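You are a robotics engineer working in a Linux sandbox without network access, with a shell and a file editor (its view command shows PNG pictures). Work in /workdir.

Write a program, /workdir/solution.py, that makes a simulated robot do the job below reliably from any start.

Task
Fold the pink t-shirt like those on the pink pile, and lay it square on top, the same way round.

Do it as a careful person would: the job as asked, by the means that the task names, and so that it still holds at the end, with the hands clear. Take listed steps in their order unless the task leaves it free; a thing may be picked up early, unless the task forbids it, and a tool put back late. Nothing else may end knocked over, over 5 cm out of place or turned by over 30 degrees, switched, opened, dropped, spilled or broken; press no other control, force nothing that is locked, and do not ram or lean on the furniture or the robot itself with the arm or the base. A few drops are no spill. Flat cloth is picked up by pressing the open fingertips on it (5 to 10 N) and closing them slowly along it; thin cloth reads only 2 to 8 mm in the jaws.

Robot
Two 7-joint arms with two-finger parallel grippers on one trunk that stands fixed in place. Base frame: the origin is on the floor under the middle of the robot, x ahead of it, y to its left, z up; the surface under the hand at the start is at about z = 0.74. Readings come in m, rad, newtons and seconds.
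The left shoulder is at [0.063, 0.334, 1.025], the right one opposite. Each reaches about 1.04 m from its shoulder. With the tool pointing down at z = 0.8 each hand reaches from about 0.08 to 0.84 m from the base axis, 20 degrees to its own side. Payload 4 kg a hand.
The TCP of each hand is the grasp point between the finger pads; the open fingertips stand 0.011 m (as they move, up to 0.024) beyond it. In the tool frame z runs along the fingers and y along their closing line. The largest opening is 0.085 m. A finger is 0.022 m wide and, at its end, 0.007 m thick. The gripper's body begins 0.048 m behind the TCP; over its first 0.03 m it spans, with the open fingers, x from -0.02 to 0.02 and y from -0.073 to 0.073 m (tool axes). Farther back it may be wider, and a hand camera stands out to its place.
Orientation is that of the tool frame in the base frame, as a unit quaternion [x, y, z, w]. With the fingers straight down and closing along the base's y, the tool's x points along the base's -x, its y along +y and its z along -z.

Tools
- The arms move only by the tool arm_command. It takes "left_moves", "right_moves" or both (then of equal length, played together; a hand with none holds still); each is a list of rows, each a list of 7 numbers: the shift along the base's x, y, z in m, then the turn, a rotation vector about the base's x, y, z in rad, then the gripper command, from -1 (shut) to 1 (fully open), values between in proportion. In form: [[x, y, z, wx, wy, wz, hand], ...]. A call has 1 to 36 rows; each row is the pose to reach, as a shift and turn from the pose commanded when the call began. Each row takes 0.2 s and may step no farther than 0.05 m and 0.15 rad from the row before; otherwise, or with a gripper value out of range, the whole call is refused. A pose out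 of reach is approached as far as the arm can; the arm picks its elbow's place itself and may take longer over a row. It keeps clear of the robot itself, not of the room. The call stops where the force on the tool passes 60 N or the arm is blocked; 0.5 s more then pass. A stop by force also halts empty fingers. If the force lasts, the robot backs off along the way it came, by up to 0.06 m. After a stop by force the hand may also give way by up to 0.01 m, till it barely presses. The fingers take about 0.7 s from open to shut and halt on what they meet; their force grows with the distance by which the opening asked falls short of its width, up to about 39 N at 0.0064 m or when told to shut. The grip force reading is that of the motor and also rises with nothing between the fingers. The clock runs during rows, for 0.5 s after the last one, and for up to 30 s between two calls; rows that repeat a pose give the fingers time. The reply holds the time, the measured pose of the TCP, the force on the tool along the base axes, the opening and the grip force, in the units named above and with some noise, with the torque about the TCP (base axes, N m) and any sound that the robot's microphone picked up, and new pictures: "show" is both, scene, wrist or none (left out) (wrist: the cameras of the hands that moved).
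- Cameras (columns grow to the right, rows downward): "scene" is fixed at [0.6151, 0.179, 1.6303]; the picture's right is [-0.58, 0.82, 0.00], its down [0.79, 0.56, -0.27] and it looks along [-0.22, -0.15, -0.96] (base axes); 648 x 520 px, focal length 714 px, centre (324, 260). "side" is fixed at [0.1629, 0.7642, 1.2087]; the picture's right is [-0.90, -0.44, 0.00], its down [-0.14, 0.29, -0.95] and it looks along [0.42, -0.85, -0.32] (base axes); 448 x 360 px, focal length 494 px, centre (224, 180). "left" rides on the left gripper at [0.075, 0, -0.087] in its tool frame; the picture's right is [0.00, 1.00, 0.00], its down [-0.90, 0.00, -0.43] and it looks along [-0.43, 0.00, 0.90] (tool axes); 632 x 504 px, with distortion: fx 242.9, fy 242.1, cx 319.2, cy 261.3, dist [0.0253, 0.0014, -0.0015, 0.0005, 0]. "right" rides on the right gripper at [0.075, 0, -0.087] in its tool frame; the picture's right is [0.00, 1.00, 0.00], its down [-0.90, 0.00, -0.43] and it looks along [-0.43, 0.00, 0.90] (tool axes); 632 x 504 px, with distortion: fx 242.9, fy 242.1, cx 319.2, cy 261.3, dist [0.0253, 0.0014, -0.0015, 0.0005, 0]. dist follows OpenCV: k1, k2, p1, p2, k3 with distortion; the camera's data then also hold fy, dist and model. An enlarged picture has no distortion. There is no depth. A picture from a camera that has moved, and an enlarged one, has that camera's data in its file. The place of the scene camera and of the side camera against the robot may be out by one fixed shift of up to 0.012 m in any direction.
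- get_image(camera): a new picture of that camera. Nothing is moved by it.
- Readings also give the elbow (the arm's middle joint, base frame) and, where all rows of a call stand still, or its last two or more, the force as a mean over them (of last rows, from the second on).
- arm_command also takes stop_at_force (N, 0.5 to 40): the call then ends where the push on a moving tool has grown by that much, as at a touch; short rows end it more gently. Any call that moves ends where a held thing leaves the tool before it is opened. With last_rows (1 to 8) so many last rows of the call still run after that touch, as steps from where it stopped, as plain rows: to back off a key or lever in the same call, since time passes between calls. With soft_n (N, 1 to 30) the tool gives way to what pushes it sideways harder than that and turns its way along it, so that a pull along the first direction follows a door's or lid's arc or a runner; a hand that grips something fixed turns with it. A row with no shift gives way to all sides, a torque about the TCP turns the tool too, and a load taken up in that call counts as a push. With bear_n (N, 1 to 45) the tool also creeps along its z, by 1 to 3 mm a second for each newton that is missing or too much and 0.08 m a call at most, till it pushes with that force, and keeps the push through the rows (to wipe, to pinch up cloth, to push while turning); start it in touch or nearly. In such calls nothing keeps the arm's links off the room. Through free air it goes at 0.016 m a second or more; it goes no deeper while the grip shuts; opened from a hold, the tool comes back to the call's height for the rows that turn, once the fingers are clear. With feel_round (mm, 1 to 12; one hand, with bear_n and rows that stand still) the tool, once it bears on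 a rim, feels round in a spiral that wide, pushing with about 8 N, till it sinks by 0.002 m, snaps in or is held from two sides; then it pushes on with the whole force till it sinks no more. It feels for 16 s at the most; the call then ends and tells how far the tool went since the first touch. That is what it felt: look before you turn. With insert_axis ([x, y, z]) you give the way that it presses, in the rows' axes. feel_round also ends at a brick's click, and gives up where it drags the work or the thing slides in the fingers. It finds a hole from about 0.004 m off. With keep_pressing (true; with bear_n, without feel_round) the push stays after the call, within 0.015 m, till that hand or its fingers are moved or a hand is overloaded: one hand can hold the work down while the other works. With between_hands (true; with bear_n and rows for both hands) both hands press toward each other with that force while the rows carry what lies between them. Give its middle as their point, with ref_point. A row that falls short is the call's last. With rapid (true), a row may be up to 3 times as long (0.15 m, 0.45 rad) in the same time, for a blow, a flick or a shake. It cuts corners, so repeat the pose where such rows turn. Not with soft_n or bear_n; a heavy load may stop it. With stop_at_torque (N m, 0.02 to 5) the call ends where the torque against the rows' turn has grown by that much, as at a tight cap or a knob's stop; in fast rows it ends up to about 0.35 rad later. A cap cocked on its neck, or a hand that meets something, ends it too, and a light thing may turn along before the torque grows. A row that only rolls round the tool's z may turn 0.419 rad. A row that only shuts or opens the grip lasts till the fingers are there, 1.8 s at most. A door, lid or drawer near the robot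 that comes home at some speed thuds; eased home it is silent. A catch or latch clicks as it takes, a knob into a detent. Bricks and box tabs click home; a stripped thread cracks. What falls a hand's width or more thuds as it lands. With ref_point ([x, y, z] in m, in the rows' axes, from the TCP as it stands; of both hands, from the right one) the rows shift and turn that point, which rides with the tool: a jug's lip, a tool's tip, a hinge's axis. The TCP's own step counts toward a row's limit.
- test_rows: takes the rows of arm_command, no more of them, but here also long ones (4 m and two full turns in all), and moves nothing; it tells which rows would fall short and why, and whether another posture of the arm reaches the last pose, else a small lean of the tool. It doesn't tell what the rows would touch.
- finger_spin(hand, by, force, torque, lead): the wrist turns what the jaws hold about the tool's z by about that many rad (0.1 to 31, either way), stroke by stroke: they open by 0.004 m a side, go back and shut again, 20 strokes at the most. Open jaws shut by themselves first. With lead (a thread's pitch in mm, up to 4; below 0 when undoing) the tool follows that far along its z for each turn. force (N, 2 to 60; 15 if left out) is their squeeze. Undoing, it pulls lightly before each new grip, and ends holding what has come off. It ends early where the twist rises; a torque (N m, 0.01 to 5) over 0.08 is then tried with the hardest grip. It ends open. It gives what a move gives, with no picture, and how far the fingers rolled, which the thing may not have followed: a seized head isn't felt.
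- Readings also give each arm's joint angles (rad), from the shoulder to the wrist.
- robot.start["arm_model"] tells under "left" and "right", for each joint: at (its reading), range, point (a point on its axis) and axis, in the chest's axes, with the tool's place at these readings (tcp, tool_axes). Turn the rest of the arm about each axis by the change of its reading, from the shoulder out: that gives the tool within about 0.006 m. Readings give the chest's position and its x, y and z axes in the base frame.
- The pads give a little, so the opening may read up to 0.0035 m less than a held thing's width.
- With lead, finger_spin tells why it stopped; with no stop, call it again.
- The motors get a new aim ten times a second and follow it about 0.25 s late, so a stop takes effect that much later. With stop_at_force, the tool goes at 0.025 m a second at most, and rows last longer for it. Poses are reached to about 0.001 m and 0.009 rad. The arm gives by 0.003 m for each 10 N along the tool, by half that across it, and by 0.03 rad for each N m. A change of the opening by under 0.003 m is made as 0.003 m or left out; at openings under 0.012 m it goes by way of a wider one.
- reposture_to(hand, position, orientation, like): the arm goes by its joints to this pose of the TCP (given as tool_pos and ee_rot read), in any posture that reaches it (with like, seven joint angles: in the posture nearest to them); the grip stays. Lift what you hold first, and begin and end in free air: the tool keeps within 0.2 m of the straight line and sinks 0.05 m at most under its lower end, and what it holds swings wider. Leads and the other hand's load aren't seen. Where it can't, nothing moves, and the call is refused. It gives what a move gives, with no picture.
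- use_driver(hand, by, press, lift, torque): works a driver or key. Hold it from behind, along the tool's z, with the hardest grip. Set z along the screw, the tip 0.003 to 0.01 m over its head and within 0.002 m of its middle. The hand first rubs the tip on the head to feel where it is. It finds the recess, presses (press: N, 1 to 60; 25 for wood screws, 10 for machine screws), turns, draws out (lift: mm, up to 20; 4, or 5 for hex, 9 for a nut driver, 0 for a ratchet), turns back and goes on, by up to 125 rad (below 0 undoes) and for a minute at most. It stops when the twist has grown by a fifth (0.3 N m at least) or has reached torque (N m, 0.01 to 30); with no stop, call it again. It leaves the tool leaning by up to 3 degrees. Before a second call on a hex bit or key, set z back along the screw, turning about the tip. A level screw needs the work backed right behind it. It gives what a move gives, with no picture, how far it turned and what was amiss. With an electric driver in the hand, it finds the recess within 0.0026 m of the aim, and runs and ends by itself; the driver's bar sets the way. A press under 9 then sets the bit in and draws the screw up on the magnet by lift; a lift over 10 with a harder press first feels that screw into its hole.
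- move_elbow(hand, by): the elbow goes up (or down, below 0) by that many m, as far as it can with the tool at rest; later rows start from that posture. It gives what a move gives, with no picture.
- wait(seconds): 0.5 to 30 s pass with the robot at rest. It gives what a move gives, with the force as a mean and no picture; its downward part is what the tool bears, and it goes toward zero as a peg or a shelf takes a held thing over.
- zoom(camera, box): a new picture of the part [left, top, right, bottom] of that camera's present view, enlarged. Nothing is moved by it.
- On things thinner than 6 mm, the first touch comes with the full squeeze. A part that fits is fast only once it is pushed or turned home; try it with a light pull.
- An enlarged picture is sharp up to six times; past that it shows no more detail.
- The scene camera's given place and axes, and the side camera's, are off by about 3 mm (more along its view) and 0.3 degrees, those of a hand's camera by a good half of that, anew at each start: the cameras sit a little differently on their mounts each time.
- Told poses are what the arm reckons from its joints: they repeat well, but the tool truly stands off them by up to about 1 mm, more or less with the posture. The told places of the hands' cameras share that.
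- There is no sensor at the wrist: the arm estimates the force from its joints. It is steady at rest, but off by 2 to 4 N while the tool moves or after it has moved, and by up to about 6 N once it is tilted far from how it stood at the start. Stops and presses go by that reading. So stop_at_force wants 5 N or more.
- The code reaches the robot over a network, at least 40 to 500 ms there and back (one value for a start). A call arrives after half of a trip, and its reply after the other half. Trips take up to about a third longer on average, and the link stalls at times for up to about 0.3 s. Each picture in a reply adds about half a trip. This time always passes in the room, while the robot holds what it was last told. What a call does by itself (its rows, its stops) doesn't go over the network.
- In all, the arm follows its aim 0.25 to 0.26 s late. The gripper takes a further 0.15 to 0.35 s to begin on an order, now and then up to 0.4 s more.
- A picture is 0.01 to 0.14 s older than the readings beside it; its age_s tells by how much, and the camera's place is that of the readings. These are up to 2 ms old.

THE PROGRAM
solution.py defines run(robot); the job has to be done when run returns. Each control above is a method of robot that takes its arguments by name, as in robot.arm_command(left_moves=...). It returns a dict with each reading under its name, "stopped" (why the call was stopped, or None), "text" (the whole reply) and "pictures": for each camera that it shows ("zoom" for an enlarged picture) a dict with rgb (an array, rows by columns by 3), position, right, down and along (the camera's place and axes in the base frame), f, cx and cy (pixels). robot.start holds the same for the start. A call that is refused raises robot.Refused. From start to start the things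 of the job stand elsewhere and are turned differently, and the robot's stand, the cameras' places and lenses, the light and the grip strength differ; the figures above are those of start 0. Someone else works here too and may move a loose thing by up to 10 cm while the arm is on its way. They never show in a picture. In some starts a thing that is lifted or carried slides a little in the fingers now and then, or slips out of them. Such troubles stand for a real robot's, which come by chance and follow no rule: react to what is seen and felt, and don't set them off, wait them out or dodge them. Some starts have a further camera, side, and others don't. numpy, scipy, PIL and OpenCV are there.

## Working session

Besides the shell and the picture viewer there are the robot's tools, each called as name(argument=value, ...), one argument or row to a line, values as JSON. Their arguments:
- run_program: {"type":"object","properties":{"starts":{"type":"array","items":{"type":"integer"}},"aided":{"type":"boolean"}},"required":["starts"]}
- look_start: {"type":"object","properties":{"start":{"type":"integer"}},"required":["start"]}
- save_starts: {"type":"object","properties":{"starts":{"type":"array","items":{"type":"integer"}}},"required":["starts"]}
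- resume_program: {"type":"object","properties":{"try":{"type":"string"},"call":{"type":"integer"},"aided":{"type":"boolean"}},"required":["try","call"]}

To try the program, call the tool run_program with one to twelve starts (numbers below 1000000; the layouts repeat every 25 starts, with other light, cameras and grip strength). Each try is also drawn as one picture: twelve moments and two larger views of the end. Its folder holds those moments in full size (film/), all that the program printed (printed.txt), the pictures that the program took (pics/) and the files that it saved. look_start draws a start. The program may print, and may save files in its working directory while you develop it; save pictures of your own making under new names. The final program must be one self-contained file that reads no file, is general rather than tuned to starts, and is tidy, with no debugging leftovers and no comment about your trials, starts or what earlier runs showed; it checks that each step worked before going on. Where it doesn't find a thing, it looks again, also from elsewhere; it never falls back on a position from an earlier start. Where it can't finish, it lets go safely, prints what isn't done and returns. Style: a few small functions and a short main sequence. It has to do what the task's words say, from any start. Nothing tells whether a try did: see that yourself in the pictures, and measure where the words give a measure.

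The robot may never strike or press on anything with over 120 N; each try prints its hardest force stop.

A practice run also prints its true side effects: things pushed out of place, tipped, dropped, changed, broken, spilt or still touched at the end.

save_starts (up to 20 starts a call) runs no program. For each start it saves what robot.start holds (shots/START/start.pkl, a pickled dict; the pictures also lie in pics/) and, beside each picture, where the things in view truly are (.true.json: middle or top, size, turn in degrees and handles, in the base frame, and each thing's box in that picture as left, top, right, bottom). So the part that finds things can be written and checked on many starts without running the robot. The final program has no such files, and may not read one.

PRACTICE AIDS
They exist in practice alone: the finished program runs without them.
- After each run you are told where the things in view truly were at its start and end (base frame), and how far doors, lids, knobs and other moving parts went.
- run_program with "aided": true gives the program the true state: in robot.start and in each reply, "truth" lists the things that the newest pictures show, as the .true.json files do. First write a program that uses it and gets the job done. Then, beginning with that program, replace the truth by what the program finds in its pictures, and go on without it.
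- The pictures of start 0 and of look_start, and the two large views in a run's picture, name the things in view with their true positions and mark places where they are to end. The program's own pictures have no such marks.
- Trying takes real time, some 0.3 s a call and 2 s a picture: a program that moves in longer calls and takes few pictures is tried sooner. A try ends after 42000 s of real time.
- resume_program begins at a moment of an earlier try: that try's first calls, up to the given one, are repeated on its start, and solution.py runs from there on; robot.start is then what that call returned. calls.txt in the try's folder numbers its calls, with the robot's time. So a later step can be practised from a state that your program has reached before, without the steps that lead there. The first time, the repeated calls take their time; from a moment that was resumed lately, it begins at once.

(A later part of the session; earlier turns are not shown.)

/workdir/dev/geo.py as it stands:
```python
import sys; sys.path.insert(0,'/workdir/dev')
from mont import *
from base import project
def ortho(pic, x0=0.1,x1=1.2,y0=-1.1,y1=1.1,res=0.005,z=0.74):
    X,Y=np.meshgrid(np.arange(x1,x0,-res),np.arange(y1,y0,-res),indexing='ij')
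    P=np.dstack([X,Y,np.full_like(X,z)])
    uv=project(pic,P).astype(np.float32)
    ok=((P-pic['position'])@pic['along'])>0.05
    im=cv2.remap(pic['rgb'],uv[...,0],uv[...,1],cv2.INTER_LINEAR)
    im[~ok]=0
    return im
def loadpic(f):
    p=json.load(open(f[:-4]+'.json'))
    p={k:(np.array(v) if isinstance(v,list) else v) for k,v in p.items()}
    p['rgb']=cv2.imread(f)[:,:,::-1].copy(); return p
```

```bash
cd /workdir && cat dev/p_motion.py
```

```text
# ---------------------------------------------------------------- moving
# A pose is x, y, z of the shut fingertips, the heading of the hand's camera, the lean of the fingers toward
# x and y, and the opening.

TIP = 0.0245
ELBOW = 13


def rotation(pose):
    return (Rotation.from_rotvec(pose[..., [5, 4, 3]] * (1, -1, 0)) * Rotation.from_rotvec(pose[..., 3:4] * UP)
            * Rotation.from_quat([1, 0, 0, 0]))


def tcp(pose):
    return pose[:3] - TIP * rotation(pose).apply(UP)


def shifted(pose, by=(0, 0, 0), opening=None):
    return np.array([*(pose[:3] + by), *pose[3:6], pose[6] if opening is None else opening])


def azimuth(hand, point):
    return angle(np.asarray(point[:2]) - SHOULDER[hand][:2])


def distance(hand, point):
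    return np.linalg.norm(np.asarray(point)[..., :2] - SHOULDER[hand][:2], axis=-1)


def arm_shape(hand, poses):
    """For each pose, the reach that is left (below zero if out of reach) and balls that enclose the arm, elbow up."""
    poses = np.atleast_2d(poses)
    x, y, z = np.moveaxis(rotation(poses).as_matrix(), 2, 0)
    tip, shoulder = poses[:, :3], SHOULDER[hand]
    wrist = tip - (TIP + WRIST_TO_TCP) * z
    span = np.linalg.norm(wrist - shoulder, axis=1)
    rise = np.arcsin((wrist - shoulder)[:, 2] / span) + np.arccos(
        np.clip((UPPER_ARM ** 2 + span ** 2 - FOREARM ** 2) / (2 * UPPER_ARM * span), -1, 1))
    elbow = shoulder + UPPER_ARM * np.c_[(heading(angle((wrist - shoulder).T)) * np.cos(rise)).T, np.sin(rise)]
    bend = np.arccos(np.clip(np.sum((wrist - elbow) * z, axis=1) / FOREARM, -1, 1))
    balls = [(tip - 0.03 * z, 0.02 + poses[:, 6] / 2), (tip - 0.11 * z + 0.075 * x, 0.035),
             (tip - 0.2 * z + 0.05 * x, 0.045)]
    balls += [(tip - 0.09 * z + side * y, 0.035) for side in (-0.035, 0.035)]
    balls += [(tip - back * z, 0.05) for back in (0.15, 0.21, 0.27)]
    balls += [(p, 0.052) for p in (*np.linspace(wrist, elbow, 6), *np.linspace(elbow, shoulder, 6)[1:4])]
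    balls += [(np.broadcast_to(shoulder, tip.shape), 0.09)]
    return (np.min([0.72 - span, span - 0.25, (1.95 - bend) * 0.3, (1.42 - rise) * 0.2], axis=0),
            np.stack([np.c_[middle, np.broadcast_to(radius, len(poses))] for middle, radius in balls], axis=1))


def gaps_between(left, right):
    """The clearance of each shape of one arm from each shape of the other."""
    left, right = left[:, None, :, None], right[None, :, None, :]
    return np.min(np.linalg.norm(left[..., :3] - right[..., :3], axis=-1) - left[..., 3] - right[..., 3], axis=(2, 3))


def cheapest(options):
    """Of the (cost, pose) options of each hand, the best that are in reach and keep the arms apart, and their cost."""
    short = {}
    for hand, listed in options.items():
        costs, poses = map(np.array, zip(*listed))
        slack, balls = arm_shape(hand, poses)
        costs = costs + 200 * np.maximum(0, 0.008 - slack)
        best = np.argsort(costs)[:80]
        short[hand] = costs[best], poses[best], balls[best]
    if len(short) == 1:
        return {hand: short[hand][1][0]}, short[hand][0][0]
    left, right = short['left'], short['right']
    total = left[0][:, None] + right[0] + 60 * np.maximum(0, 0.035 - gaps_between(left[2], right[2]))
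    i, j = np.unravel_index(np.argmin(total), total.shape)
    return {'left': left[1][i], 'right': right[1][j]}, total[i, j]


def choose(options):
    return cheapest(options)[0]


def pinch_options(hand, point, closing, z=TABLE, opening=PINCH, then=0.0, askew=1.0):
    """Poses with both fingertips on the surface, leaving the wrist room for a turn; askew or leaning ones cost."""
    options = []
    for turn in np.arange(-1.5, 1.51, 0.15):
        for flip in (0, np.pi, -np.pi):
            roll = wrap(closing + np.pi / 2 + turn - azimuth(hand, point), np.pi) + flip
            yaw, most = azimuth(hand, point) + roll, max(abs(roll), abs(roll + then))
            for lean in np.arange(-0.4, 0.95, 0.1) if most < 2.45 else ():
                back = 0.011 * np.cos(lean) * np.clip(lean / 0.3, -1, 1)
                pose = [*(point + back * heading(yaw)), z + 0.011 * abs(np.sin(lean)), yaw, *(lean * heading(yaw))]
                options.append((askew * abs(turn) + 0.6 * abs(lean) + 0.1 * most, np.array([*pose, opening])))
    return options


def hold_options(hand, point, yaw, lean=(0, 0), opening=0.0):
    """Poses with the fingertips at a point; departing from the lean that is asked for costs."""
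    out = heading(azimuth(hand, point))
    yaw = azimuth(hand, point) + np.clip(yaw - azimuth(hand, point), -2.5, 2.5)
    return [(np.hypot(more, aside), np.array([*point, yaw, *(lean + more * out - aside * np.array([0, SIDE[hand]])),
                                              opening]))
            for more in np.arange(-0.6, 1.7, 0.1) for aside in (-0.6, -0.3, 0, 0.2, 0.4)]


def view_pose(hand, target, height=0.4, yaw=None):
    """A pose from which the hand's camera has the target in the middle of what the fingers leave free."""
    out = heading(azimuth(hand, target))
    yaw = angle(out) if yaw is None else yaw
    return choose({hand: [(abs(lean), np.array([*(target[:2] - out * height * np.tan(lean)), TABLE + height, yaw,
                                                *(lean * out), OPEN])) for lean in np.arange(-0.4, 1, 0.05)]})[hand]


def rest_pose(hand):
    return np.array([0.42, 0.62 * SIDE[hand], 1.08, 0.6 * SIDE[hand], 0, 0, OPEN])


class Arms:
    """Both arms, moved through poses in the base frame."""

    def __init__(self, robot):
        self.robot, self.reply = robot, robot.start
        self.pose = {hand: self.measured(hand, self.reply[hand + '_grip_width']) for hand in HANDS}

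    def measured(self, hand, opening):
        turn = Rotation.from_quat(self.reply[hand + '_ee_rot'])
        z = turn.apply(UP)
        lean = unit(z[:2]) * np.arccos(np.clip(-z[2], -1, 1))
        yaw = angle((Rotation.from_rotvec([-lean[1], lean[0], 0]) * turn).apply([1, 0, 0]))
        tip = self.reply[hand + '_tool_pos'] + TIP * z
        unwound = azimuth(hand, tip) - SIDE[hand] * self.reply[hand + '_joint angles'][6]
        return np.array([*tip, unwound + wrap(yaw - unwound), *lean, opening])

    def holds(self, hand):
        return self.pose[hand][6] == 0 and self.reply[hand + '_grip_width'] > 0.0008

    def play(self, rows, **options):
        """One call through a pose per row; tells whether it ran to its end."""
        moves = {}
        for hand, poses in rows.items():
            start, back = tcp(self.pose[hand]), rotation(self.pose[hand]).inv()
            moves[hand + '_moves'] = [np.r_[tcp(p) - start, (rotation(p) * back).as_rotvec(),
                                            np.clip(2 * p[6] / OPEN - 1, -1, 1)].tolist() for p in poses]
        self.reply = self.robot.arm_command(**moves, **options)
        for hand, poses in rows.items():
            reached = self.measured(hand, poses[-1][6])
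            astray = np.linalg.norm(reached[:3] - poses[-1][:3]) > 0.005
            self.pose[hand] = reached if astray or self.reply['stopped'] or 'bear_n' in options else poses[-1]
        return not self.reply['stopped']

    def move(self, *ways, speed=0.22, pause=0, **options):
        """Through way points, each a pose for one hand or both, at about that speed."""
        rapid = speed > 0.23
        last = {hand: self.pose[hand] for way in ways for hand in way}
        rows = {hand: [] for hand in last}
        for way in ways:
            goal = {**last, **way}
            count = max(max(np.linalg.norm((goal[h] - last[h])[:3]) / (0.2 * speed),
                            (abs(goal[h][3] - last[h][3]) + np.linalg.norm((goal[h] - last[h])[4:6]))
                            / (0.25 if rapid else 0.14), 1) for h in last)
            for hand in last:
                rows[hand] += list(np.linspace(last[hand], goal[hand], int(np.ceil(count)) + 1)[1:])
            last = goal
        for hand in last:
            rows[hand] += [last[hand]] * pause
        if rapid:
            options['rapid'] = True
        return all(self.play({hand: poses[first:first + 36] for hand, poses in rows.items()}, **options)
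                   for first in range(0, len(rows[hand]), 36))

    def carry(self, *ways, **options):
        """Move with cloth in the fingers, and check that it stayed there."""
        holding = [hand for hand in HANDS if self.pose[hand][6] == 0]
        if not self.move(*ways, **options) or not all(map(self.holds, holding)):
            raise Setback('the t-shirt slipped or caught on the way')

    def clearance(self, ways):
        """The least gap between the arms on their way through way points."""
        last, gaps = self.pose, []
        for way in ways:
            goal = {**last, **way}
            gaps += list(np.diag(gaps_between(*(arm_shape(h, np.linspace(last[h], goal[h], 10))[1] for h in HANDS))))
            last = goal
        return min(gaps)

    def go(self, poses):
        """Take empty hands to poses in free air, and lift an elbow that has swung aside."""
        for _ in range(2):
            orders = [[poses]] + [[{hand: poses[hand]} for hand in hands if hand in poses] for hands in (HANDS, HANDS[::-1])]
            self.move(*max(orders, key=lambda ways: min(0.02, self.clearance(ways))), speed=0.5)
            for hand in poses:
                off = arm_shape(hand, self.pose[hand])[1][0, ELBOW, :3] - self.reply[hand + '_elbow']
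                if np.linalg.norm(off) > 0.13 and off[2] > 0.02:
                    self.reply = self.robot.move_elbow(hand=hand, by=off[2] + 0.02)
                    log('   elbow', hand, off, arm_shape(hand, self.pose[hand])[1][0, ELBOW, :3] - self.reply[hand + '_elbow'], self.reply['clock'])
            if all(np.linalg.norm((self.pose[hand] - pose)[:3]) < 0.02 for hand, pose in poses.items()):
                return
        raise Setback('a hand did not get where it was sent')

    def pinch(self, poses, inward=(0, 0), sweep=0):
        """Press the open fingertips on the cloth and close them along it, farther in where they get nothing."""
        self.go({hand: shifted(pose, 0.08 * UP) for hand, pose in poses.items()})
        for _ in range(3):
            if not self.move(*({hand: shifted(pose, height * UP) for hand, pose in poses.items()}
                               for height in (0.03, 0.006))):
                raise Setback('a hand met something on its way down')
            rows = {}
            for hand in poses:
                pose, closing = self.pose[hand], heading(self.pose[hand][3] + np.pi / 2)
                shift = np.array([*(closing * (closing @ inward) * PINCH / 2), 0])
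                rows[hand] = [pose] * 2 + [shifted(pose, part * shift, 0) for part in ((0.1, 0.5, 1, 1) if sweep else (0,))]
            self.play(rows, bear_n=7)
            poses = {hand: pose for hand, pose in poses.items() if not self.holds(hand)}
            if not poses:
                return
            self.move({hand: shifted(pose, 0.03 * UP) for hand, pose in poses.items()})
            poses = {hand: shifted(pose, (*(0.012 * np.array(inward)), 0)) for hand, pose in poses.items()}
        raise Setback('the fingers closed on nothing')

    def release(self, hands=HANDS, opening=0.035):
        """Open the fingers and draw them out along their length."""
        opened = {hand: shifted(self.pose[hand], opening=opening) for hand in hands}
        self.move(opened)
        self.move(choose({hand: hold_options(hand, pose[:3] + 0.04 * (UP - rotation(pose).apply(UP)), pose[3],
                                             pose[4:6], opening) for hand, pose in opened.items()}))

    def pictures(self, poses):
        self.go(poses)
        return [self.robot.get_image(camera=hand)['pictures'][hand] for hand in poses]
```

```bash
cd /workdir && cat dev/p_task.py; cat dev/p_var.py dev/p_debug.py
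```

```text
# ---------------------------------------------------------------- the job

OUTLINE = both_halves(PATTERN)
LENGTH = -PATTERN[-1, 1]
PARTS = {'top': PATTERN[:5], 'sleeve': PATTERN[4:9], 'flank': PATTERN[8:10], 'hem': PATTERN[9:]}
SLEEVE_TIP, HEM_CORNER = PATTERN[6], PATTERN[9]
TRAIL = 1.7


def views_of(target, height=0.36):
    """A view pose for each hand, on its own side of the target and with its camera toward the other."""
    for apart in np.arange(0.18, 0.5, 0.04):
        poses = {hand: view_pose(hand, target + (0, SIDE[hand] * apart), height, -SIDE[hand] * np.pi / 2)
                 for hand in HANDS}
        if gaps_between(*(arm_shape(hand, pose)[1] for hand, pose in poses.items()))[0, 0] > 0.06:
            break
    return poses


def nearer_hand(point):
    return min(HANDS, key=lambda hand: distance(hand, point))


def share(one, other):
    """Which hands take two points with the least stretch."""
    return min((HANDS, HANDS[::-1]), key=lambda hands: distance(hands[0], one) ** 4 + distance(hands[1], other) ** 4)


def strain(hand, point, easy=0.68):
    far = distance(hand, point)
    return 10 * (np.maximum(0, far - easy) ** 2 + np.maximum(0, 0.36 - far) ** 2)


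def direction(frame, way):
    return unit(placed(frame, way) - frame[:2])


def turned(vector, by):
    return np.linalg.norm(vector) * heading(angle(vector) + by)


class Job:
    def __init__(self, robot):
        self.arms = Arms(robot)
        self.pile = self.table = self.view = self.shirt = None

    def survey(self):
        """Find the table, the pile and the t-shirt."""
        pictures = self.arms.pictures({h: view_pose(h, np.array([0.5, 0.3 * SIDE[h]]), 0.48) for h in HANDS})
        pictures += self.arms.pictures({h: view_pose(h, np.array([0.78, 0.35 * SIDE[h]]), 0.45) for h in HANDS})
        self.table = find_table(pictures)
        rough = find_folded(View(pictures, TABLE + 0.03))[0]
        self.pile = np.array([*rough, TABLE + 0.03])
        hand = nearer_hand(rough)
        close = self.arms.pictures({OTHER[hand]: rest_pose(OTHER[hand]), hand: view_pose(hand, rough[:2], 0.3)})[1]
        aside = max(pictures, key=lambda p: from_above(p, TABLE)[1][polygon(placed(rough, rectangle(FOLDED)))].min()
                    * min(0.25, np.linalg.norm((p['position'] - close['position'])[:2])))
        top = height_of_print([close, aside], rough)
        self.pile = np.array([*find_folded(View([close], top))[0], top])
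        heap = cells_of(largest(View(pictures, pile=self.pile).cloth)).mean(axis=0)
        self.view = View(self.arms.pictures({'left': view_pose('left', heap, 0.4), 'right': rest_pose('right')})[:1],
                         pile=self.pile)
        self.shirt = largest(self.view.cloth)
        log('pile', self.pile, 'table', cells_of(self.table).min(axis=0), cells_of(self.table).max(axis=0))

    def look(self, target, height=0.36, z=TABLE + 0.005):
        """Look at the t-shirt from above, and again from elsewhere while part of it is out of sight."""
        pictures = self.arms.pictures(views_of(target, height))
        for _ in range(3):
            self.view = View(pictures, z, self.pile)
            self.shirt = largest(self.view.cloth)
            near_pile = polygon(placed(self.pile, rectangle(FOLDED + 0.16)))
            cut = self.shirt & ndimage.binary_dilation(~self.view.seen, iterations=2) & ~near_pile
            if not cut.any():
                break
            pictures += self.arms.pictures(views_of(cells_of(largest(cut)).mean(axis=0), height))
        if area(self.shirt) < 0.005:
            raise Setback('the t-shirt is not in sight')

    def room(self):
        """For each cell, the distance to the table's edge or to the pile."""
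        return depth_in(self.table & ~polygon(placed(self.pile, rectangle(FOLDED + 0.04))))

    def middle_of_work(self):
        """The free place on the table that is most convenient for both hands."""
        spots = np.array([(x, y) for x in np.arange(0.5, 0.7, 0.02) for y in np.arange(-0.4, 0.45, 0.02)])
        cost = 10 * np.maximum(0, 0.25 - lookup(self.room(), spots)) + np.linalg.norm(spots - (0.55, 0.05), axis=1)
        return spots[np.argmin(cost)]

    def hold(self, points, turn=0.0, lean=(0, 0)):
        """Poses that hold the cloth at these points, the hands turned by an angle from how they stand."""
        return choose({hand: hold_options(hand, point, self.arms.pose[hand][3] + turn, lean)
                       for hand, point in points.items()})

    def hang_and_lay(self, ends, way, turn, hanging, drag=0.07, level=TABLE, speed=0.35, pitch=0.0):
        """Lift the cloth till it hangs, turn it, and draw it down along a heading till the hands are at their ends."""
        arms = self.arms
        now, final = np.mean([arms.pose[hand][:3] for hand in ends], axis=0), np.mean(list(ends.values()), axis=0)
        begin, top = final - heading(way) * (hanging + drag), level + hanging + 0.03

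        def at(middle, z, part=1.0, lean=pitch):
            return self.hold({hand: np.array([*(middle + turned(end - final, turn * (part - 1))), z])
                              for hand, end in ends.items()}, turn * part, lean * heading(way + turn * (part - 1)))

        if len(ends) == 1:
            rising = [at(now[:2], top, 0)] + [at(now[:2] + (begin - now[:2]) * part, top + 0.02, part) for part in (0.25, 0.5, 0.75, 1)]
        else:
            rising = [at(now[:2] + (begin - now[:2]) * part ** 2, now[2] + (top + 0.03 - now[2]) * min(1, 1.4 * part), part)
                      for part in (0.3, 0.65, 1)]
        laying = [at(begin + (final - begin) * part, level + (top - level) * height + 0.012, 1, min(pitch, most))
                  for part, height, most in ((0.25, 0.76, 2), (0.6, 0.36, 0.8), (0.9, 0.04, 0.3), (1, 0, 0.2))]
        arms.carry(*rising, speed=speed, pause=1)
        arms.carry(*laying)
        arms.release(ends)

    def trail(self, middle, turn):
        """Hang the t-shirt from the left hand and trail it, so that its lowest point lies free for the right hand."""
        arms, way, begin = self.arms, heading(TRAIL), middle + (0.05, -0.15)
        arms.carry({'left': shifted(arms.pose['left'], 0.1 * UP)},
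                   self.hold({'left': np.array([*begin, TABLE + 0.55])}, turn), speed=0.4)
        end = np.array([*(begin + 0.58 * way), TABLE + 0.13])
        arms.carry({**self.hold({'left': end}), 'right': view_pose('right', begin + 0.15 * way, 0.4)})
        strip = largest(View([arms.robot.get_image(camera='right')['pictures']['right']], pile=self.pile).cloth)
        if area(strip) < 0.003:
            raise Setback('the end of the hanging t-shirt is not in sight')
        cells = cells_of(strip)
        tip = cells[np.argmin(cells @ way)]
        inward = unit(cells[np.linalg.norm(cells - tip, axis=1) < 0.04].mean(axis=0) - tip)
        log('far end', tip, inward)
        arms.pinch({'right': choose({'right': pinch_options('right', tip + 0.02 * inward, angle(inward)),
                                     'left': [(0, arms.pose['left'])]})['right']}, inward)

    def lay_across(self, middle):
        """Draw the cloth out between both hands, short of taut, and lay it down toward the robot."""
        arms = self.arms
        line = (arms.pose['left'] - arms.pose['right'])[:3]
        gap = min(np.linalg.norm(line), 0.47)
        points = {h: np.array([middle[0] + 0.1, middle[1] + SIDE[h] * gap / 2, TABLE + 0.3]) for h in HANDS}
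        arms.carry({h: shifted(arms.pose[h], 0.06 * UP) for h in HANDS},
                   self.hold(points, wrap(np.pi / 2 - angle(line))), speed=0.35)
        if gap < 0.46:
            taut = not arms.move({h: shifted(arms.pose[h], (0, SIDE[h] * (0.47 - gap) / 2, 0)) for h in HANDS},
                                 speed=0.05, stop_at_force=6)
            gap = np.linalg.norm((arms.pose['left'] - arms.pose['right'])[:3]) - 0.03 * taut
        log('gap', gap)
        near = max(0.38, cells_of(self.table)[:, 0].min() + 0.06)
        self.hang_and_lay({h: np.array([near, middle[1] + SIDE[h] * gap / 2]) for h in HANDS}, np.pi, 0, 0.3, 0.08)
        self.look(middle)

    def shake_out(self, tip, way):
        """Lay the t-shirt down by an end and the end farthest from it, which spreads much of it."""
        arms, middle = self.arms, self.middle_of_work()
        turn = np.clip(wrap(TRAIL + 1.05 - way), -1, 1)
        log('middle', middle, 'tip', tip, way, turn)
        arms.go({'right': rest_pose('right')})
        arms.pinch(choose({'left': pinch_options('left', tip, way + np.pi / 2, then=turn)}), -heading(way))
        self.trail(middle, turn)
        self.lay_across(middle)

    def sleeve_tip(self, frame, side):
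        out = direction(frame, (side, 0.15))
        return farthest(self.shirt, placed(frame, SLEEVE_TIP * (side, 1)), out, 0.07) - 0.022 * out

    def hem_corner(self, frame, side):
        out = direction(frame, (side, -1))
        return farthest(self.shirt, placed(frame, HEM_CORNER * (side, 1)), out, 0.14) - 0.024 * out

    def hang_by_diagonal(self, frame):
        """Hang the t-shirt by a sleeve and the opposite corner of the hem, which lets a tucked collar fall out."""
        plans = []
        for side in (-1, 1):
            points = self.sleeve_tip(frame, side), self.hem_corner(frame, -side)
            plans.append(cheapest({hand: pinch_options(hand, point, frame[2] + np.pi / 2)
                                   for hand, point in zip(share(*points), points)}))
        self.arms.pinch(min(plans, key=lambda plan: plan[1])[0])
        self.lay_across(self.middle_of_work())

    def plan_flat(self, points, spots, hanging, pull):
        """The frame in which to lay the t-shirt, so that it has room and all is in reach, and the hands for its spots."""
        room, best = self.room(), (np.inf,)
        edge = np.vstack([spaced(OUTLINE, 0.04)[0], (0, -LENGTH / 2)])
        pairs = np.array([[(0.25 * side, -0.16), (0.16 * side, -0.455)] for side in (-1, 1)]
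                         + [[(-0.085, -0.03), (0.085, -0.03)], [(-0.15, -0.46), (0.15, -0.46)]])
        middles = np.array([(x, y) for x in np.arange(0.42, 0.73, 0.01) for y in np.arange(-0.4, 0.45, 0.02)])
        for way in np.radians(np.arange(-30, 31, 10)):
            frame = np.array([*(heading(way) * LENGTH / 2), way])
            ends = placed(frame, spots + (0, pull))
            common = 30 * np.maximum(0, 0.035 - lookup(room, middles[:, None] + placed(frame, edge)).min(axis=1))
            common += 10 * np.maximum(0, 0.005 - lookup(room, middles[:, None] + placed(frame, edge + (0, pull))).min(axis=1))
            for one, other in placed(frame, pairs):
                common += np.min([strain(a, middles + one) + strain(b, middles + other) for a, b in (HANDS, HANDS[::-1])], 0)
            for left in (0, 1):
                cost = common.copy()
                for line in (ends[left] - ends[1 - left], points[left] - points[1 - left]):
                    cost += 2 * max(0, abs(wrap(angle(line) - np.pi / 2)) - 1.2)
                for hand, k in zip(HANDS, (left, 1 - left)):
                    begins = middles + ends[k] - heading(way) * (hanging + 0.05)
                    cost += strain(hand, points[k]) + strain(hand, middles + ends[k]) + strain(hand, begins, 0.8)
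                    cost += 5 * np.maximum(0, 0.36 - begins[:, 0]) + 20 * np.maximum(0, distance(hand, begins) - 0.97)
                if cost.min() < best[0]:
                    best = cost.min(), frame + (*middles[np.argmin(cost)], 0), HANDS[::-1] if left else HANDS
        log('plan', *best)
        return best[1:]

    def hang_by_shoulders(self, frame):
        """Hang the t-shirt by its shoulders and lay it on its front."""
        grip, pull = np.array([V['u'], np.interp(V['u'], *PATTERN[:7].T)]), V['pull']
        outward = [direction(frame, (side * 0.5, 0.87)) for side in (-1, 1)]
        points = np.array([edge_near(self.shirt, placed(frame, grip * (side, 1)), out) - 0.008 * out
                           for side, out in zip((-1, 1), outward)])
        over = shows_front(self.view, frame)
        spots = (grip - (0.016, 0.005)) * np.array([(-1, 1), (1, 1)]) * (-1 if over else 1, 1)
        hanging = LENGTH + spots[0, 1] - 0.02
        flat, hands = self.plan_flat(points, spots, hanging, pull)
        ends, points = dict(zip(hands, placed(flat, spots + (0, pull)))), dict(zip(hands, points))
        turn = np.subtract(*(wrap(angle(at['left'] - at['right']) - np.pi / 2) for at in (ends, points)))
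        log('shoulder hang', 'over', over, 'turn', turn)
        self.arms.pinch(choose({h: pinch_options(h, points[h], angle(out), then=turn) for h, out in zip(hands, outward)}),
                        -heading(frame[2]))
        self.hang_and_lay(ends, flat[2], turn, hanging, 0.05)
        self.look(placed(flat, (0, pull - LENGTH / 2)))
        return flat

    def pull_hem(self, laid, flat):
        """Drag the t-shirt by its hem, which unrolls what is tucked under at the collar."""
        points = np.array([self.hem_corner(laid, side) for side in (-1, 1)])
        along = heading(flat[2])
        pull = max(0.04, (points.mean(axis=0) - placed(flat, (0, 0.017 - LENGTH))) @ along - 0.008)
        log('hem', within(laid, points), pull)
        hands = share(*points)
        self.arms.pinch(choose({h: pinch_options(h, point, flat[2]) for h, point in zip(hands, points)}), along)
        self.arms.carry(*(self.hold({h: np.array([*(point - by * along), TABLE + z]) for h, point in zip(hands, points)})
                          for by, z in ((0.02, 0.02), (pull - 0.015, 0.02), (pull, 0.012))), speed=0.12)
        self.arms.release()
        self.look(placed(flat, (0, -LENGTH / 2)))

    def state(self):
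        frame, error = fit_outline(self.shirt, OUTLINE, spill=1.0)
        parts = [np.array([matches(self.shirt, frame, (part * (side, 1))[::side]) for side in (-1, 1)]) for part in PARTS.values()]
        log('state', frame, error, *parts, shows_front(self.view, frame))
        return frame, parts

    def spread(self):
        """Hang and lay the t-shirt, each time by the best ends that show, till it lies flat on its front."""
        for _ in range(5):
            frame, (top, sleeve, flank, hem) = self.state()
            if min(*top, *hem) > 0.7 and min(flank) > 0.5 and not shows_front(self.view, frame):
                return frame
            if min(top) > 0.7:
                flat = self.hang_by_shoulders(frame)
                frame, (top, sleeve, flank, hem) = self.state()
                if min(hem) > 0.6 and V['pull']:
                    self.pull_hem(frame, flat)
            elif min(hem) > 0.8 and min(flank) > 0.5 and min(sleeve) > 0.15:
                self.hang_by_diagonal(frame)
            else:
                room = self.room()
                tips = sorted(protrusions(self.shirt), key=lambda found: lookup(room, found[0][None])[0] < 0.025)
                tip, way = tips[0]
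                self.shake_out(tip - 0.016 * heading(way), way)
        raise Setback('the t-shirt would not lie flat')

    def fold(self, points, creases, way, arc, land, pitch):
        """Take two points of an edge over their creases, which are square to the fold's direction."""
        def path(grips, hands, behind):
            ways, cost = [], 0
            for part, height in ((0.15, 0.6), (0.5, 1), (0.8, 0.7), (1, 0)):
                options = {}
                for hand, crease in zip(hands, creases):
                    grip = grips[hand]
                    held = grip[:2] + way * behind
                    free = (crease - held) @ way
                    spot = grip[:2] + (held + 2 * free * way - grip[:2]) * part
                    options[hand] = hold_options(hand, [*spot, TABLE + land + height * max(0, min(arc, 0.8 * free) - land)],
                                                 grip[3], grip[4:6] - way * (pitch + grip[4:6] @ way) * part)
                poses, more = cheapest(options)
                ways, cost = ways + [poses], cost + more / 4
            return ways, cost

        plans = [(*cheapest({hand: pinch_options(hand, point, angle(way), askew=3) for hand, point in zip(hands, points)}), hands)
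                 for hands in (HANDS, HANDS[::-1])]
        grips, _, hands = min(plans, key=lambda plan: plan[1] + path(plan[0], plan[2], PINCH / 2)[1])
        self.arms.pinch(grips, way, V['sweep'])
        ways = path(self.arms.pose, hands, PINCH / 2 * (1 - V['sweep']))[0]
        log('fold', *self.arms.pose.values(), *ways[-1].values())
        self.arms.carry(*ways, speed=0.15)
        self.arms.release()

    def fold_side(self, frame, side, width):
        out, along = direction(frame, (side, 0)), heading(frame[2])
        cuff = farthest(self.shirt, placed(frame, (side * 0.25, -0.16)), out, 0.13)
        sleeve = edge_near(self.shirt, cuff - 0.025 * along, out)
        hem = edge_near(self.shirt, placed(frame, (side * 0.125, -LENGTH)), -along)
        corner = edge_near(self.shirt, hem + 0.04 * out + 0.025 * along, out)
        log('side', side, within(frame, [cuff, sleeve, hem, corner]))
        self.fold([sleeve - 0.005 * out, corner - 0.003 * out], placed(frame, [(side * width, 0), (side * V['taper'], 0)]),
                  -out, 0.11, 0.018, V['pitch'])
        self.look(placed(frame, (0, -LENGTH / 2)))

    def fold_half(self, frame):
        along = heading(frame[2])
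        if V['half'] == 'collar':
            points = [edge_near(self.shirt, placed(frame, (side * 0.08, -0.02)), along) - 0.014 * along for side in (-1, 1)]
            self.fold(points, placed(frame, [(0, -LENGTH / 2 - 0.002)] * 2), -along, V['arc'], 0.028, 0.5)
            self.look(placed(frame, (0, -0.75 * LENGTH)), 0.33, TABLE + 0.015)
            return frame[2]
        points = [edge_near(self.shirt, placed(frame, (side * 0.075, -LENGTH)), -along) + 0.008 * along for side in (-1, 1)]
        self.fold(points, placed(frame, [(0, -LENGTH / 2 - 0.008)] * 2), along, V['arc'], 0.028, 0.5)
        self.look(placed(frame, (0, -0.25 * LENGTH)), 0.33, TABLE + 0.015)
        return frame[2] + np.pi

    def packet(self, way):
        """The frame of the folded t-shirt, headed for its fold, and the points to take it by there."""
        packet, size = box_around(self.shirt)
        quarters = np.round(wrap(way - packet[2]) / (np.pi / 2))
        packet[2], size = wrap(packet[2] + quarters * np.pi / 2), size[::-1] if quarters % 2 else size
        out = heading(packet[2])
        log('packet', packet, size)
        return packet, np.array([edge_near(self.shirt, placed(packet, (across, size[1] / 2)), out) - V['bite'] * out
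                                 for across in (-0.078, 0.078)])

    def swing_round(self, way, needed):
        """Drag the folded t-shirt by its fold through part of the turn that it needs."""
        packet, points = self.packet(way)
        room, plans = self.room(), []
        spots = within(packet, points)

        def frame_at(turn, radius=0.1):
            pivot = placed(packet, (-radius * np.sign(turn), 0))
            return np.array([*(pivot + turned(packet[:2] - pivot, turn)), packet[2] + turn])

        hands = HANDS if points[0, 1] > points[1, 1] else HANDS[::-1]
        for turn in (-1.9, -1.6, -1.3, 1.3, 1.6, 1.9):
            end, rest = frame_at(turn), wrap(needed - packet[2] - turn)
            grips, cost = cheapest({h: pinch_options(h, p, packet[2], then=turn, askew=3) for h, p in zip(hands, points)})
            cost += cheapest({h: hold_options(h, [*p, TABLE + 0.02], grips[h][3] + turn) for h, p in zip(hands, placed(end, spots))})[1]
            cost += cheapest({h: pinch_options(h, p, end[2], then=rest, askew=3) for h, p in zip(hands[::-1], placed(end, spots))})[1]
            cost += 30 * max(0, 0.03 - lookup(room, placed(end, rectangle(FOLDED))).min()) + 0.3 * abs(rest)
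            plans.append((cost, turn, grips))
        cost, turn, grips = min(plans, key=lambda plan: plan[0])
        log('swing', turn, np.array([plan[0] for plan in plans]))
        self.arms.pinch(grips, -heading(packet[2]), V['sweep'])
        spots = {hand: within(packet, self.arms.pose[hand][:2]) for hand in HANDS}
        self.arms.carry(*(self.hold({h: np.array([*placed(frame_at(turn * part), spots[h]), TABLE + z]) for h in HANDS}, turn * part)
                          for part, z in ((0.08, 0.025), (0.25, 0.03), (0.5, 0.03), (0.75, 0.03), (0.92, 0.025), (1, 0.015))), speed=0.15)
        self.arms.release()
        self.look(frame_at(turn)[:2], 0.33, TABLE + 0.015)
        return packet[2] + turn

    def spin_round(self, way, needed):
        packet, _ = self.packet(way)
        hand, arms = nearer_hand(packet), self.arms
        turn = 2.6 * np.sign(wrap(needed - packet[2]))
        yaw = azimuth(hand, packet) - turn / 2
        pose = np.array([*packet[:2], TABLE + 0.08, yaw, 0, 0, OPEN])
        arms.go({hand: pose, OTHER[hand]: rest_pose(OTHER[hand])})
        arms.move({hand: shifted(pose, -0.08 * UP)})
        arms.play({hand: [arms.pose[hand]] * 4}, bear_n=V['press'])
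        arms.move({hand: arms.pose[hand] + (0, 0, 0, turn, 0, 0, 0)}, bear_n=V['press'])
        arms.move({hand: shifted(arms.pose[hand], 0.08 * UP)})
        self.look(packet[:2], 0.33, TABLE + 0.015)
        return packet[2] + turn

    def find_pile(self):
        hand = nearer_hand(self.pile)
        close = self.arms.pictures({OTHER[hand]: rest_pose(OTHER[hand]), hand: view_pose(hand, self.pile[:2], 0.3)})[1]
        view = View([close], self.pile[3])
        view.cloth &= polygon(placed(self.pile, rectangle(FOLDED + 0.2)))
        self.pile[:3] = find_folded(view)[0]
        log('pile', self.pile)

    def push_pile(self, by):
        """Slide the pile sideways, to its left for a positive distance, with the spread fingers of the right hand."""
        arms, way = self.arms, direction(self.pile, (-np.sign(by), 0))

        def at(travel, z=TABLE + 0.006):
            point = self.pile[:2] + way * (travel - FOLDED[0] / 2 - 0.014)
            yaw = azimuth('right', point) + wrap(angle(-way) - azimuth('right', point))
            return choose({'right': [(abs(lean - 0.5 * (by < 0)), np.array([*(point - way * 0.013 * np.sin(lean)), z - 0.013 * np.cos(lean) + 0.011 * abs(np.sin(lean)), yaw, *(lean * way), OPEN]))
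                                     for lean in np.arange(-0.6, 1, 0.05)]})

        arms.go({'left': rest_pose('left'), **at(-0.03, TABLE + 0.14)})
        if not arms.move(at(-0.03)) or not arms.move(at(abs(by) / 2), at(abs(by)), at(abs(by) - 0.03), speed=0.1):
            raise Setback('the pile would not slide')
        arms.move(at(abs(by) - 0.04, TABLE + 0.14))
        self.pile[:2] += abs(by) * way

    def stack(self, way, flip):
        """Hang the folded t-shirt by its fold and lay it on the pile."""
        arms, level = self.arms, self.pile[3] + 0.01
        packet, points = self.packet(way)
        hands = HANDS if flip else HANDS[::-1]
        turn = wrap(self.pile[2] + np.pi * (not flip) - packet[2])
        arms.pinch(choose({h: pinch_options(h, p, packet[2], then=turn, askew=3) for h, p in zip(hands, points)}), -heading(packet[2]), V['sweep'])
        spots = {hand: within(packet, arms.pose[hand][:2]) * (1, 0) for hand in HANDS}
        now = np.mean([arms.pose[hand][:2] for hand in HANDS], axis=0)
        inside, along = V['bite'] + PINCH / 2, heading(self.pile[2])
        hanging = FOLDED[1] - inside
        end = placed(self.pile, (0, inside - FOLDED[1] / 2 - 0.005))
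        begin, top = end + (hanging + V['drag']) * along, level + hanging + 0.035

        def at(middle, z, part, lean=0.0):
            frame = np.array([*middle, packet[2] + turn * part])
            return self.hold({h: np.array([*placed(frame, spots[h]), z]) for h in HANDS}, turn * part, lean * along)

        over = now - 0.08 * heading(packet[2])
        arms.carry(at(now, TABLE + 0.08, 0), at(over, top - 0.02, 0),
                   *(at(over + (begin - over) * part, top, part) for part in (0.25, 0.5, 0.75, 1)), speed=0.2, pause=2)
        arms.carry(*(at(begin + (end - begin) * part, level + (top - level) * height + 0.012, 1, V['lay'] * lean)
                     for part, height, lean in ((0.25, 0.76, 0.3), (0.6, 0.36, 0.7), (0.9, 0.05, 1), (1, 0, 1))), speed=0.15)
        arms.release()
        arms.pictures(views_of(self.pile[:2] + (0, 0.1), 0.36))
        arms.pictures({'left': rest_pose('left'), 'right': view_pose('right', self.pile[:2], 0.33)})


def refined(mask, frame, corners):
    """A frame fitted anew, near where it was, to lay an outline on the mask's edge."""
    depth, (points, normals) = depth_in(mask), spaced(corners, 0.006)
    return optimize.minimize(
        lambda f: np.minimum(misfit(depth, placed(f, points), placed(f, normals) - f[:2]), 0.02).mean(), frame,
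        method='Nelder-Mead', options={'initial_simplex': frame + np.vstack([np.zeros(3), np.diag([0.01, 0.01, 0.03])])}).x


def outline(left, right):
    """The t-shirt's outline with its sides folded in to these widths."""
    halves = [PATTERN if width > 0.2 else np.vstack([PATTERN[:4], (width, np.interp(width, *PATTERN[:7].T)),
                                                     (width, -LENGTH), PATTERN[-1]]) for width in (left, right)]
    return np.vstack([halves[0][::-1] * (-1, 1), halves[1]])


def run(robot):
    job = Job(robot)
    try:
        job.survey()
        frame = job.spread()
        job.fold_side(frame, 1, 0.102)
        frame = refined(job.shirt, frame, outline(1, 0.104))
        log('frame', frame)
        job.fold_side(frame, -1, 0.102)
        frame = refined(job.shirt, frame, outline(0.104, 0.104))
        log('frame', frame, box_around(job.shirt))
        flip = V['half'] == 'hem'
        way = job.fold_half(frame)
        needed = job.pile[2] + np.pi * (not flip)
        way = job.swing_round(way, needed) if V['turn'] == 'hop' else job.spin_round(way, needed)
        job.find_pile()
        home = job.pile.copy()
        pushes = [by for by in np.arange(0, 0.4, 0.01) if distance('left', placed(home, (-0.08 - by, 0.15))) < 0.97]
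        by = pushes[0] if pushes else 0.3
        if by > 0:
            job.push_pile(by)
            job.find_pile()
        job.stack(way, flip)
        if by > 0:
            job.push_pile(-within(job.pile, home[:2])[0])
            job.arms.pictures({'right': view_pose('right', job.pile[:2], 0.33)})
    except Setback as setback:
        print('not done:', setback)
IDS = {0.4891: 0, 0.5042: 1, 0.4931: 2, 0.5338: 3, 0.3743: 4, 0.4823: 5, 0.4836: 6, 0.4319: 7, 0.4306: 8, 0.4651: 9, 0.4804: 10, 0.4671: 11, 0.4195: 12, 0.4987: 13, 0.4521: 14, 0.4237: 15, 0.484: 16, 0.4729: 17, 0.376: 18, 0.4659: 19, 0.4941: 20, 0.5335: 21, 0.4379: 22, 0.5295: 23, 0.4133: 24, 0.4922: 25, 0.5061: 26}
def variant(k):
    L = [0, 1, 2, 4, 5, 6, 10, 12, 15, 16, 18, 21]
    i = L.index(k) if k in L else 1
    return dict(u=[0.185, 0.2, 0.215][i % 3], pull=0.12, half=['hem', 'collar'][i % 2], arc=[0.15, 0.15, 0.11, 0.18][i % 4], sweep=int(k not in (2, 6, 15, 16)),
                taper=[0.102, 0.09][i // 3 % 2], pitch=[0.6, 0.9][i // 6], turn='spin' if k in (5, 6, 16) else 'hop', press=[6, 12][k == 6],
                bite=[0.008, 0.016][i // 2 % 2], drag=[0.04, 0.07][i // 4 % 2], lay=[0.0, 0.4][i // 6])

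import time as _time
_T0 = _time.time()
def log(*a):
    with open('log.txt', 'a') as f:
        print(*[np.round(x, 3).tolist() if isinstance(x, (np.ndarray, float, np.floating)) else x for x in a], file=f)
class _Spy:
    def __init__(s, r): s.r, s.start, s.Refused, s.n, s.said = r, r.start, r.Refused, 0, set()
    def __getattr__(s, name):
        def call(**kw):
            m = kw.get('left_moves') or kw.get('right_moves')
            R = getattr(s.r, name)(**kw); s.n += 1
            if name == 'arm_command':
                rows = len(kw.get('left_moves') or kw.get('right_moves'))
                log(f"#{s.n} t={R['clock']:.1f} real={_time.time()-_T0:.0f} rows={rows}", *[k for k in kw if 'moves' not in k],
                    *[f"| {h[0]}:{R[h+'_tool_pos']} F{R[h+'_force']} w{R[h+'_grip_width']} e{np.round(R[h+'_elbow'],2).tolist()} q7 {R[h+'_joint angles'][6]}" for h in HANDS if h + '_moves' in kw],
                    'STOP ' + R['stopped'][:130] if R['stopped'] else '', *['NOTE ' + l[:200] for l in R['text'].split('\n') if 'reach' in l or 'sound' in l or 'short' in l or 'slip' in l or 'slid' in l])
            else:
                log(f"#{s.n} {name} {kw}")
                for t in R.get('truth') or []:
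                    if 't-shirt' in t.get('name', ''):
                        line = [t['own_corners'], t['neck'], t['lies_open'], t['top_z'], t['corners']] if 'own_corners' in t else [t.get('centre'), t.get('yaw')]
                        if str(line) not in s.said:
                            s.said.add(str(line)); log('   truth', *line)
            return R
        return call
_run = run
def run(robot):
    global V
    k = IDS.get(robot.start['left_tool_pos'][0], 0)
    V = variant(k); log('variant', k, V)
    _run(_Spy(robot))
```

```bash
cd /workdir && ls runs/010_start0 runs/010_start0/pics | head -80; for s in 1 12; do echo == $s; tail -12 runs/010_start$s/log.txt | cut -c1-330; done; cat dev/end.py dev/stages.py
```

```text
runs/010_start0:
calls.txt
film
film.png
log.txt
pics
printed.txt
solution.py

runs/010_start0/pics:
000_left.json
000_left.png
000_right.json
000_right.png
000_scene.json
000_scene.png
000_side.json
000_side.png
002_left.json
002_left.png
003_right.json
003_right.png
006_left.json
006_left.png
007_right.json
007_right.png
009_left.json
009_left.png
010_right.json
010_right.png
013_left.json
013_left.png
014_right.json
014_right.png
024_right.json
024_right.png
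037_left.json
037_left.png
038_right.json
038_right.png
050_left.json
050_left.png
051_right.json
051_right.png
062_left.json
062_left.png
063_right.json
063_right.png
074_left.json
074_left.png
075_right.json
075_right.png
085_left.json
085_left.png
086_right.json
086_right.png
096_left.json
096_left.png
097_right.json
097_right.png
108_left.json
108_left.png
109_right.json
109_right.png
112_left.json
112_left.png
113_right.json
113_right.png
125_left.json
125_left.png
126_right.json
126_right.png
128_left.json
128_left.png
129_right.json
129_right.png
== 1
   truth [[0.255, -0.005, 0.755], [0.262, 0.08, 0.765], [0.397, 0.028, 0.745], [0.384, 0.052, 0.748]] [0.286, 0.031, 0.746] 0.28 0.775 [[0.259, 0.102, 0.748], [0.254, -0.083, 0.752], [0.484, -0.08, 0.759], [0.491, 0.128, 0.753]]
   elbow right [-0.268, 0.127, 0.187] [-0.269, 0.126, 0.187] 154.3
#79 get_image {'camera': 'left'}
#80 get_image {'camera': 'right'}
packet [0.37, 0.021, 0.0] [0.212, 0.246]
swing -1.6 [2.778, 1.826, 1.847, 2.388, 2.082, 2.315]
#81 t=158.8 real=1604 rows=14 rapid | l:[0.4769, 0.1096, 0.8814] F[2.1, 0.3, 0.0] w0.0464 e[0.25, 0.24, 1.39] q7 -1.119 | r:[0.4632, -0.0773, 0.8964] F[0.6, 1.2, -0.9] w0.0467 e[0.48, -0.35, 1.06] q7 3.065  NOTE right hand out of reach, approached as far as the arm can: row 12 (row 12: joint 6, 7 at its end (1 is at the shoulder
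#82 move_elbow {'hand': 'right', 'by': np.float64(0.34829489172761163)}
   elbow right [-0.231, 0.137, 0.328] [-0.231, 0.137, 0.328] 159.8
#83 t=161.1 real=1605 rows=2 rapid | l:[0.481, 0.1024, 0.8643] F[1.8, 1.4, 0.0] w0.0405 e[0.26, 0.24, 1.38] q7 -1.253 | r:[0.4656, -0.075, 0.8879] F[0.6, 1.1, -0.4] w0.0396 e[0.48, -0.35, 1.05] q7 3.06  NOTE right hand out of reach, approached as far as the arm can: row 1 (row 1: joint 6, 7 at its end (1 is at the shoulder); sho
#84 move_elbow {'hand': 'right', 'by': np.float64(0.35216056242487137)}
   elbow right [-0.227, 0.139, 0.332] [-0.227, 0.139, 0.332] 162.0
== 12
#87 t=210.9 real=2034 rows=21 | l:[0.5219, 0.0028, 0.7759] F[1.9, 1.1, 3.9] w0.0049 e[0.36, 0.09, 1.21] q7 -0.419 | r:[0.3716, 0.0248, 0.7747] F[0.0, 1.1, 1.6] w0.0072 e[0.48, -0.29, 1.01] q7 0.976 
#88 t=213.0 real=2069 rows=1 | l:[0.5219, 0.0024, 0.775] F[1.7, 0.2, 2.0] w0.0348 e[0.36, 0.09, 1.21] q7 -0.419 | r:[0.3714, 0.0248, 0.7747] F[-0.7, 0.9, 0.4] w0.0351 e[0.48, -0.29, 1.01] q7 0.976 
#89 t=214.4 real=2086 rows=2 | l:[0.5313, -0.0041, 0.8543] F[1.3, -0.4, 0.6] w0.0348 e[0.35, 0.1, 1.23] q7 -0.431 | r:[0.367, 0.0194, 0.8539] F[0.0, 1.6, -0.8] w0.0351 e[0.48, -0.3, 1.08] q7 0.974 
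#90 t=219.5 real=2091 rows=15 rapid | l:[0.4606, 0.2752, 1.0913] F[0.0, 0.9, 1.5] w0.0853 e[0.2, 0.46, 1.4] q7 0.972 | r:[0.4507, -0.0759, 1.0685] F[-1.4, 1.0, -0.5] w0.0853 e[0.43, -0.35, 1.22] q7 3.061  NOTE right hand out of reach, approached as far as the arm can: row 15 (row 15: joint 6, 7 at its end (1 is at the shoulder);
#91 move_elbow {'hand': 'left', 'by': np.float64(0.05639987695395331)}
   truth [[0.414, 0.238, 0.751], [0.521, 0.199, 0.762], [0.486, 0.068, 0.745], [0.442, 0.124, 0.745]] [0.476, 0.196, 0.758] 0.29 0.778 [[0.347, 0.016, 0.751], [0.555, -0.003, 0.752], [0.549, 0.236, 0.75], [0.36, 0.24, 0.744]]
   elbow left [-0.049, -0.136, 0.036] [-0.008, -0.049, 0.004] 222.0
#92 move_elbow {'hand': 'right', 'by': np.float64(0.21599830713443643)}
   elbow right [-0.244, 0.101, 0.196] [-0.244, 0.101, 0.196] 223.2
#93 t=224.2 real=2094 rows=1 rapid | l:[0.4603, 0.2758, 1.0908] F[0.3, 0.7, 1.4] w0.0853 e[0.16, 0.37, 1.43] q7 1.285 | r:[0.4498, -0.0758, 1.0683] F[-0.3, 1.8, -0.9] w0.0853 e[0.43, -0.35, 1.22] q7 3.056  NOTE right hand out of reach, approached as far as the arm can: row 1 (row 1: joint 6, 7 at its end (1 is at the shoulder); 
#94 move_elbow {'hand': 'right', 'by': np.float64(0.21623783203045652)}
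   elbow right [-0.245, 0.101, 0.196] [-0.245, 0.101, 0.196] 225.4
"""python3 dev/end.py RUN starts : last picture over the pile, with the pile's outline"""
from v import *
import geo,re
run=sys.argv[1]; starts=[int(s) for s in sys.argv[2].split(',')] if len(sys.argv)>2 and sys.argv[2] else None
ims=[]; half=.19; n=370
for s,d in dirs(run,starts):
    L=open(d+'/log.txt').read()
    m=re.findall(r'truth \[([-\d.]+), ([-\d.]+), 0.77\d?\] ([-\d.]+)',L)
    if not m: continue
    x,y,yaw=map(float,m[-1]); f=np.array([x,y,np.radians(yaw+90)])
    p=loadpic(groups(d)[-1][-1])
    if np.linalg.norm(p['position'][:2]-f[:2])>.25: continue
    g=(np.indices((n,n)).transpose(1,2,0)[...,::-1]-n/2)*(1,-1)*2*half/n
    P=np.dstack([placed(f,g),np.full((n,n),0.80)])-p['position']
    X,Y,Z=[P@np.array(p[k]) for k in ('right','down','along')]; X,Y=X/Z,Y/Z; r=1+p['dist'][0]*(X*X+Y*Y)
    im=cv2.remap(p['rgb'],(p['cx']+p['f']*X*r).astype(np.float32),(p['cy']+p['fy']*Y*r).astype(np.float32),cv2.INTER_CUBIC)[:,:,::-1].copy()
    cv2.polylines(im,[np.round(rectangle(np.array([.215,.244]))*n/2/half+n/2).astype(np.int32)],True,(0,255,0),1); label(im,f'{s}'); ims.append(im)
cv2.imwrite('/workdir/tmp/a.png',mont(ims,4))
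"""python3 dev/stages.py RUN starts [first] [cols] [half] : per try a row of the two-camera looks from the n-th on (single best camera)"""
from v import *
import geo
run=sys.argv[1]; starts=[int(s) for s in sys.argv[2].split(',')] if sys.argv[2] else None
first=int(sys.argv[3]); cols=int(sys.argv[4]); half=float(sys.argv[5]); n=min(1560//cols,400)
ims=[]
for s,d in dirs(run,starts):
    L=open(d+'/log.txt').read(); pile=np.array(eval(re.search(r'^pile (\[[^]]*\])',L,re.M).group(1)))
    G=[g for g in groups(d)[3:] if len(g)>1]
    if len(sys.argv)>6:
        k=int(re.findall(r'^#(\d+)',L[:L.index(sys.argv[6])],re.M)[-1]) if sys.argv[6] in L else 999
        i=sum(int(os.path.basename(g[0])[:3])<=k for g in G); G=G[max(0,i+first):]
    else: G=G[first:]
    row=[]
    for g in G[:cols]:
        pics=[loadpic(f) for f in g]; m=largest(View(pics,.748,pile).cloth)
        if not m.any(): continue
        c=(cells_of(m).min(axis=0)+cells_of(m).max(axis=0))/2
        O=[geo.ortho(p,c[0]-half,c[0]+half,c[1]-half,c[1]+half,2*half/n,.748)[:n,:n,::-1].astype(float) for p in pics[:2]]
        ok=[ndimage.binary_erosion(o.sum(axis=2)>0,iterations=2,border_value=1) for o in O]; both=ok[0]&ok[1]
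        if both.any(): O[1]*=np.median(O[0][both],axis=0)/np.median(O[1][both],axis=0)
        use=ok[0]&((np.indices((n,n))[1]<n/2)|~ok[1]); im=np.where(use[...,None],O[0],O[1]).clip(0,255).astype(np.uint8); label(im,f'{s} #{os.path.basename(g[0])[:3]}'); row.append(im)
    ims+=row+[np.zeros((5,5,3),np.uint8)]*(cols-len(row))
cv2.imwrite('/workdir/tmp/a.png',mont(ims,cols))
```

```bash
cd /workdir && python3 dev/end.py 010 0 2 4 5 6 15 16 18 && echo ok
```

```text
ok
```

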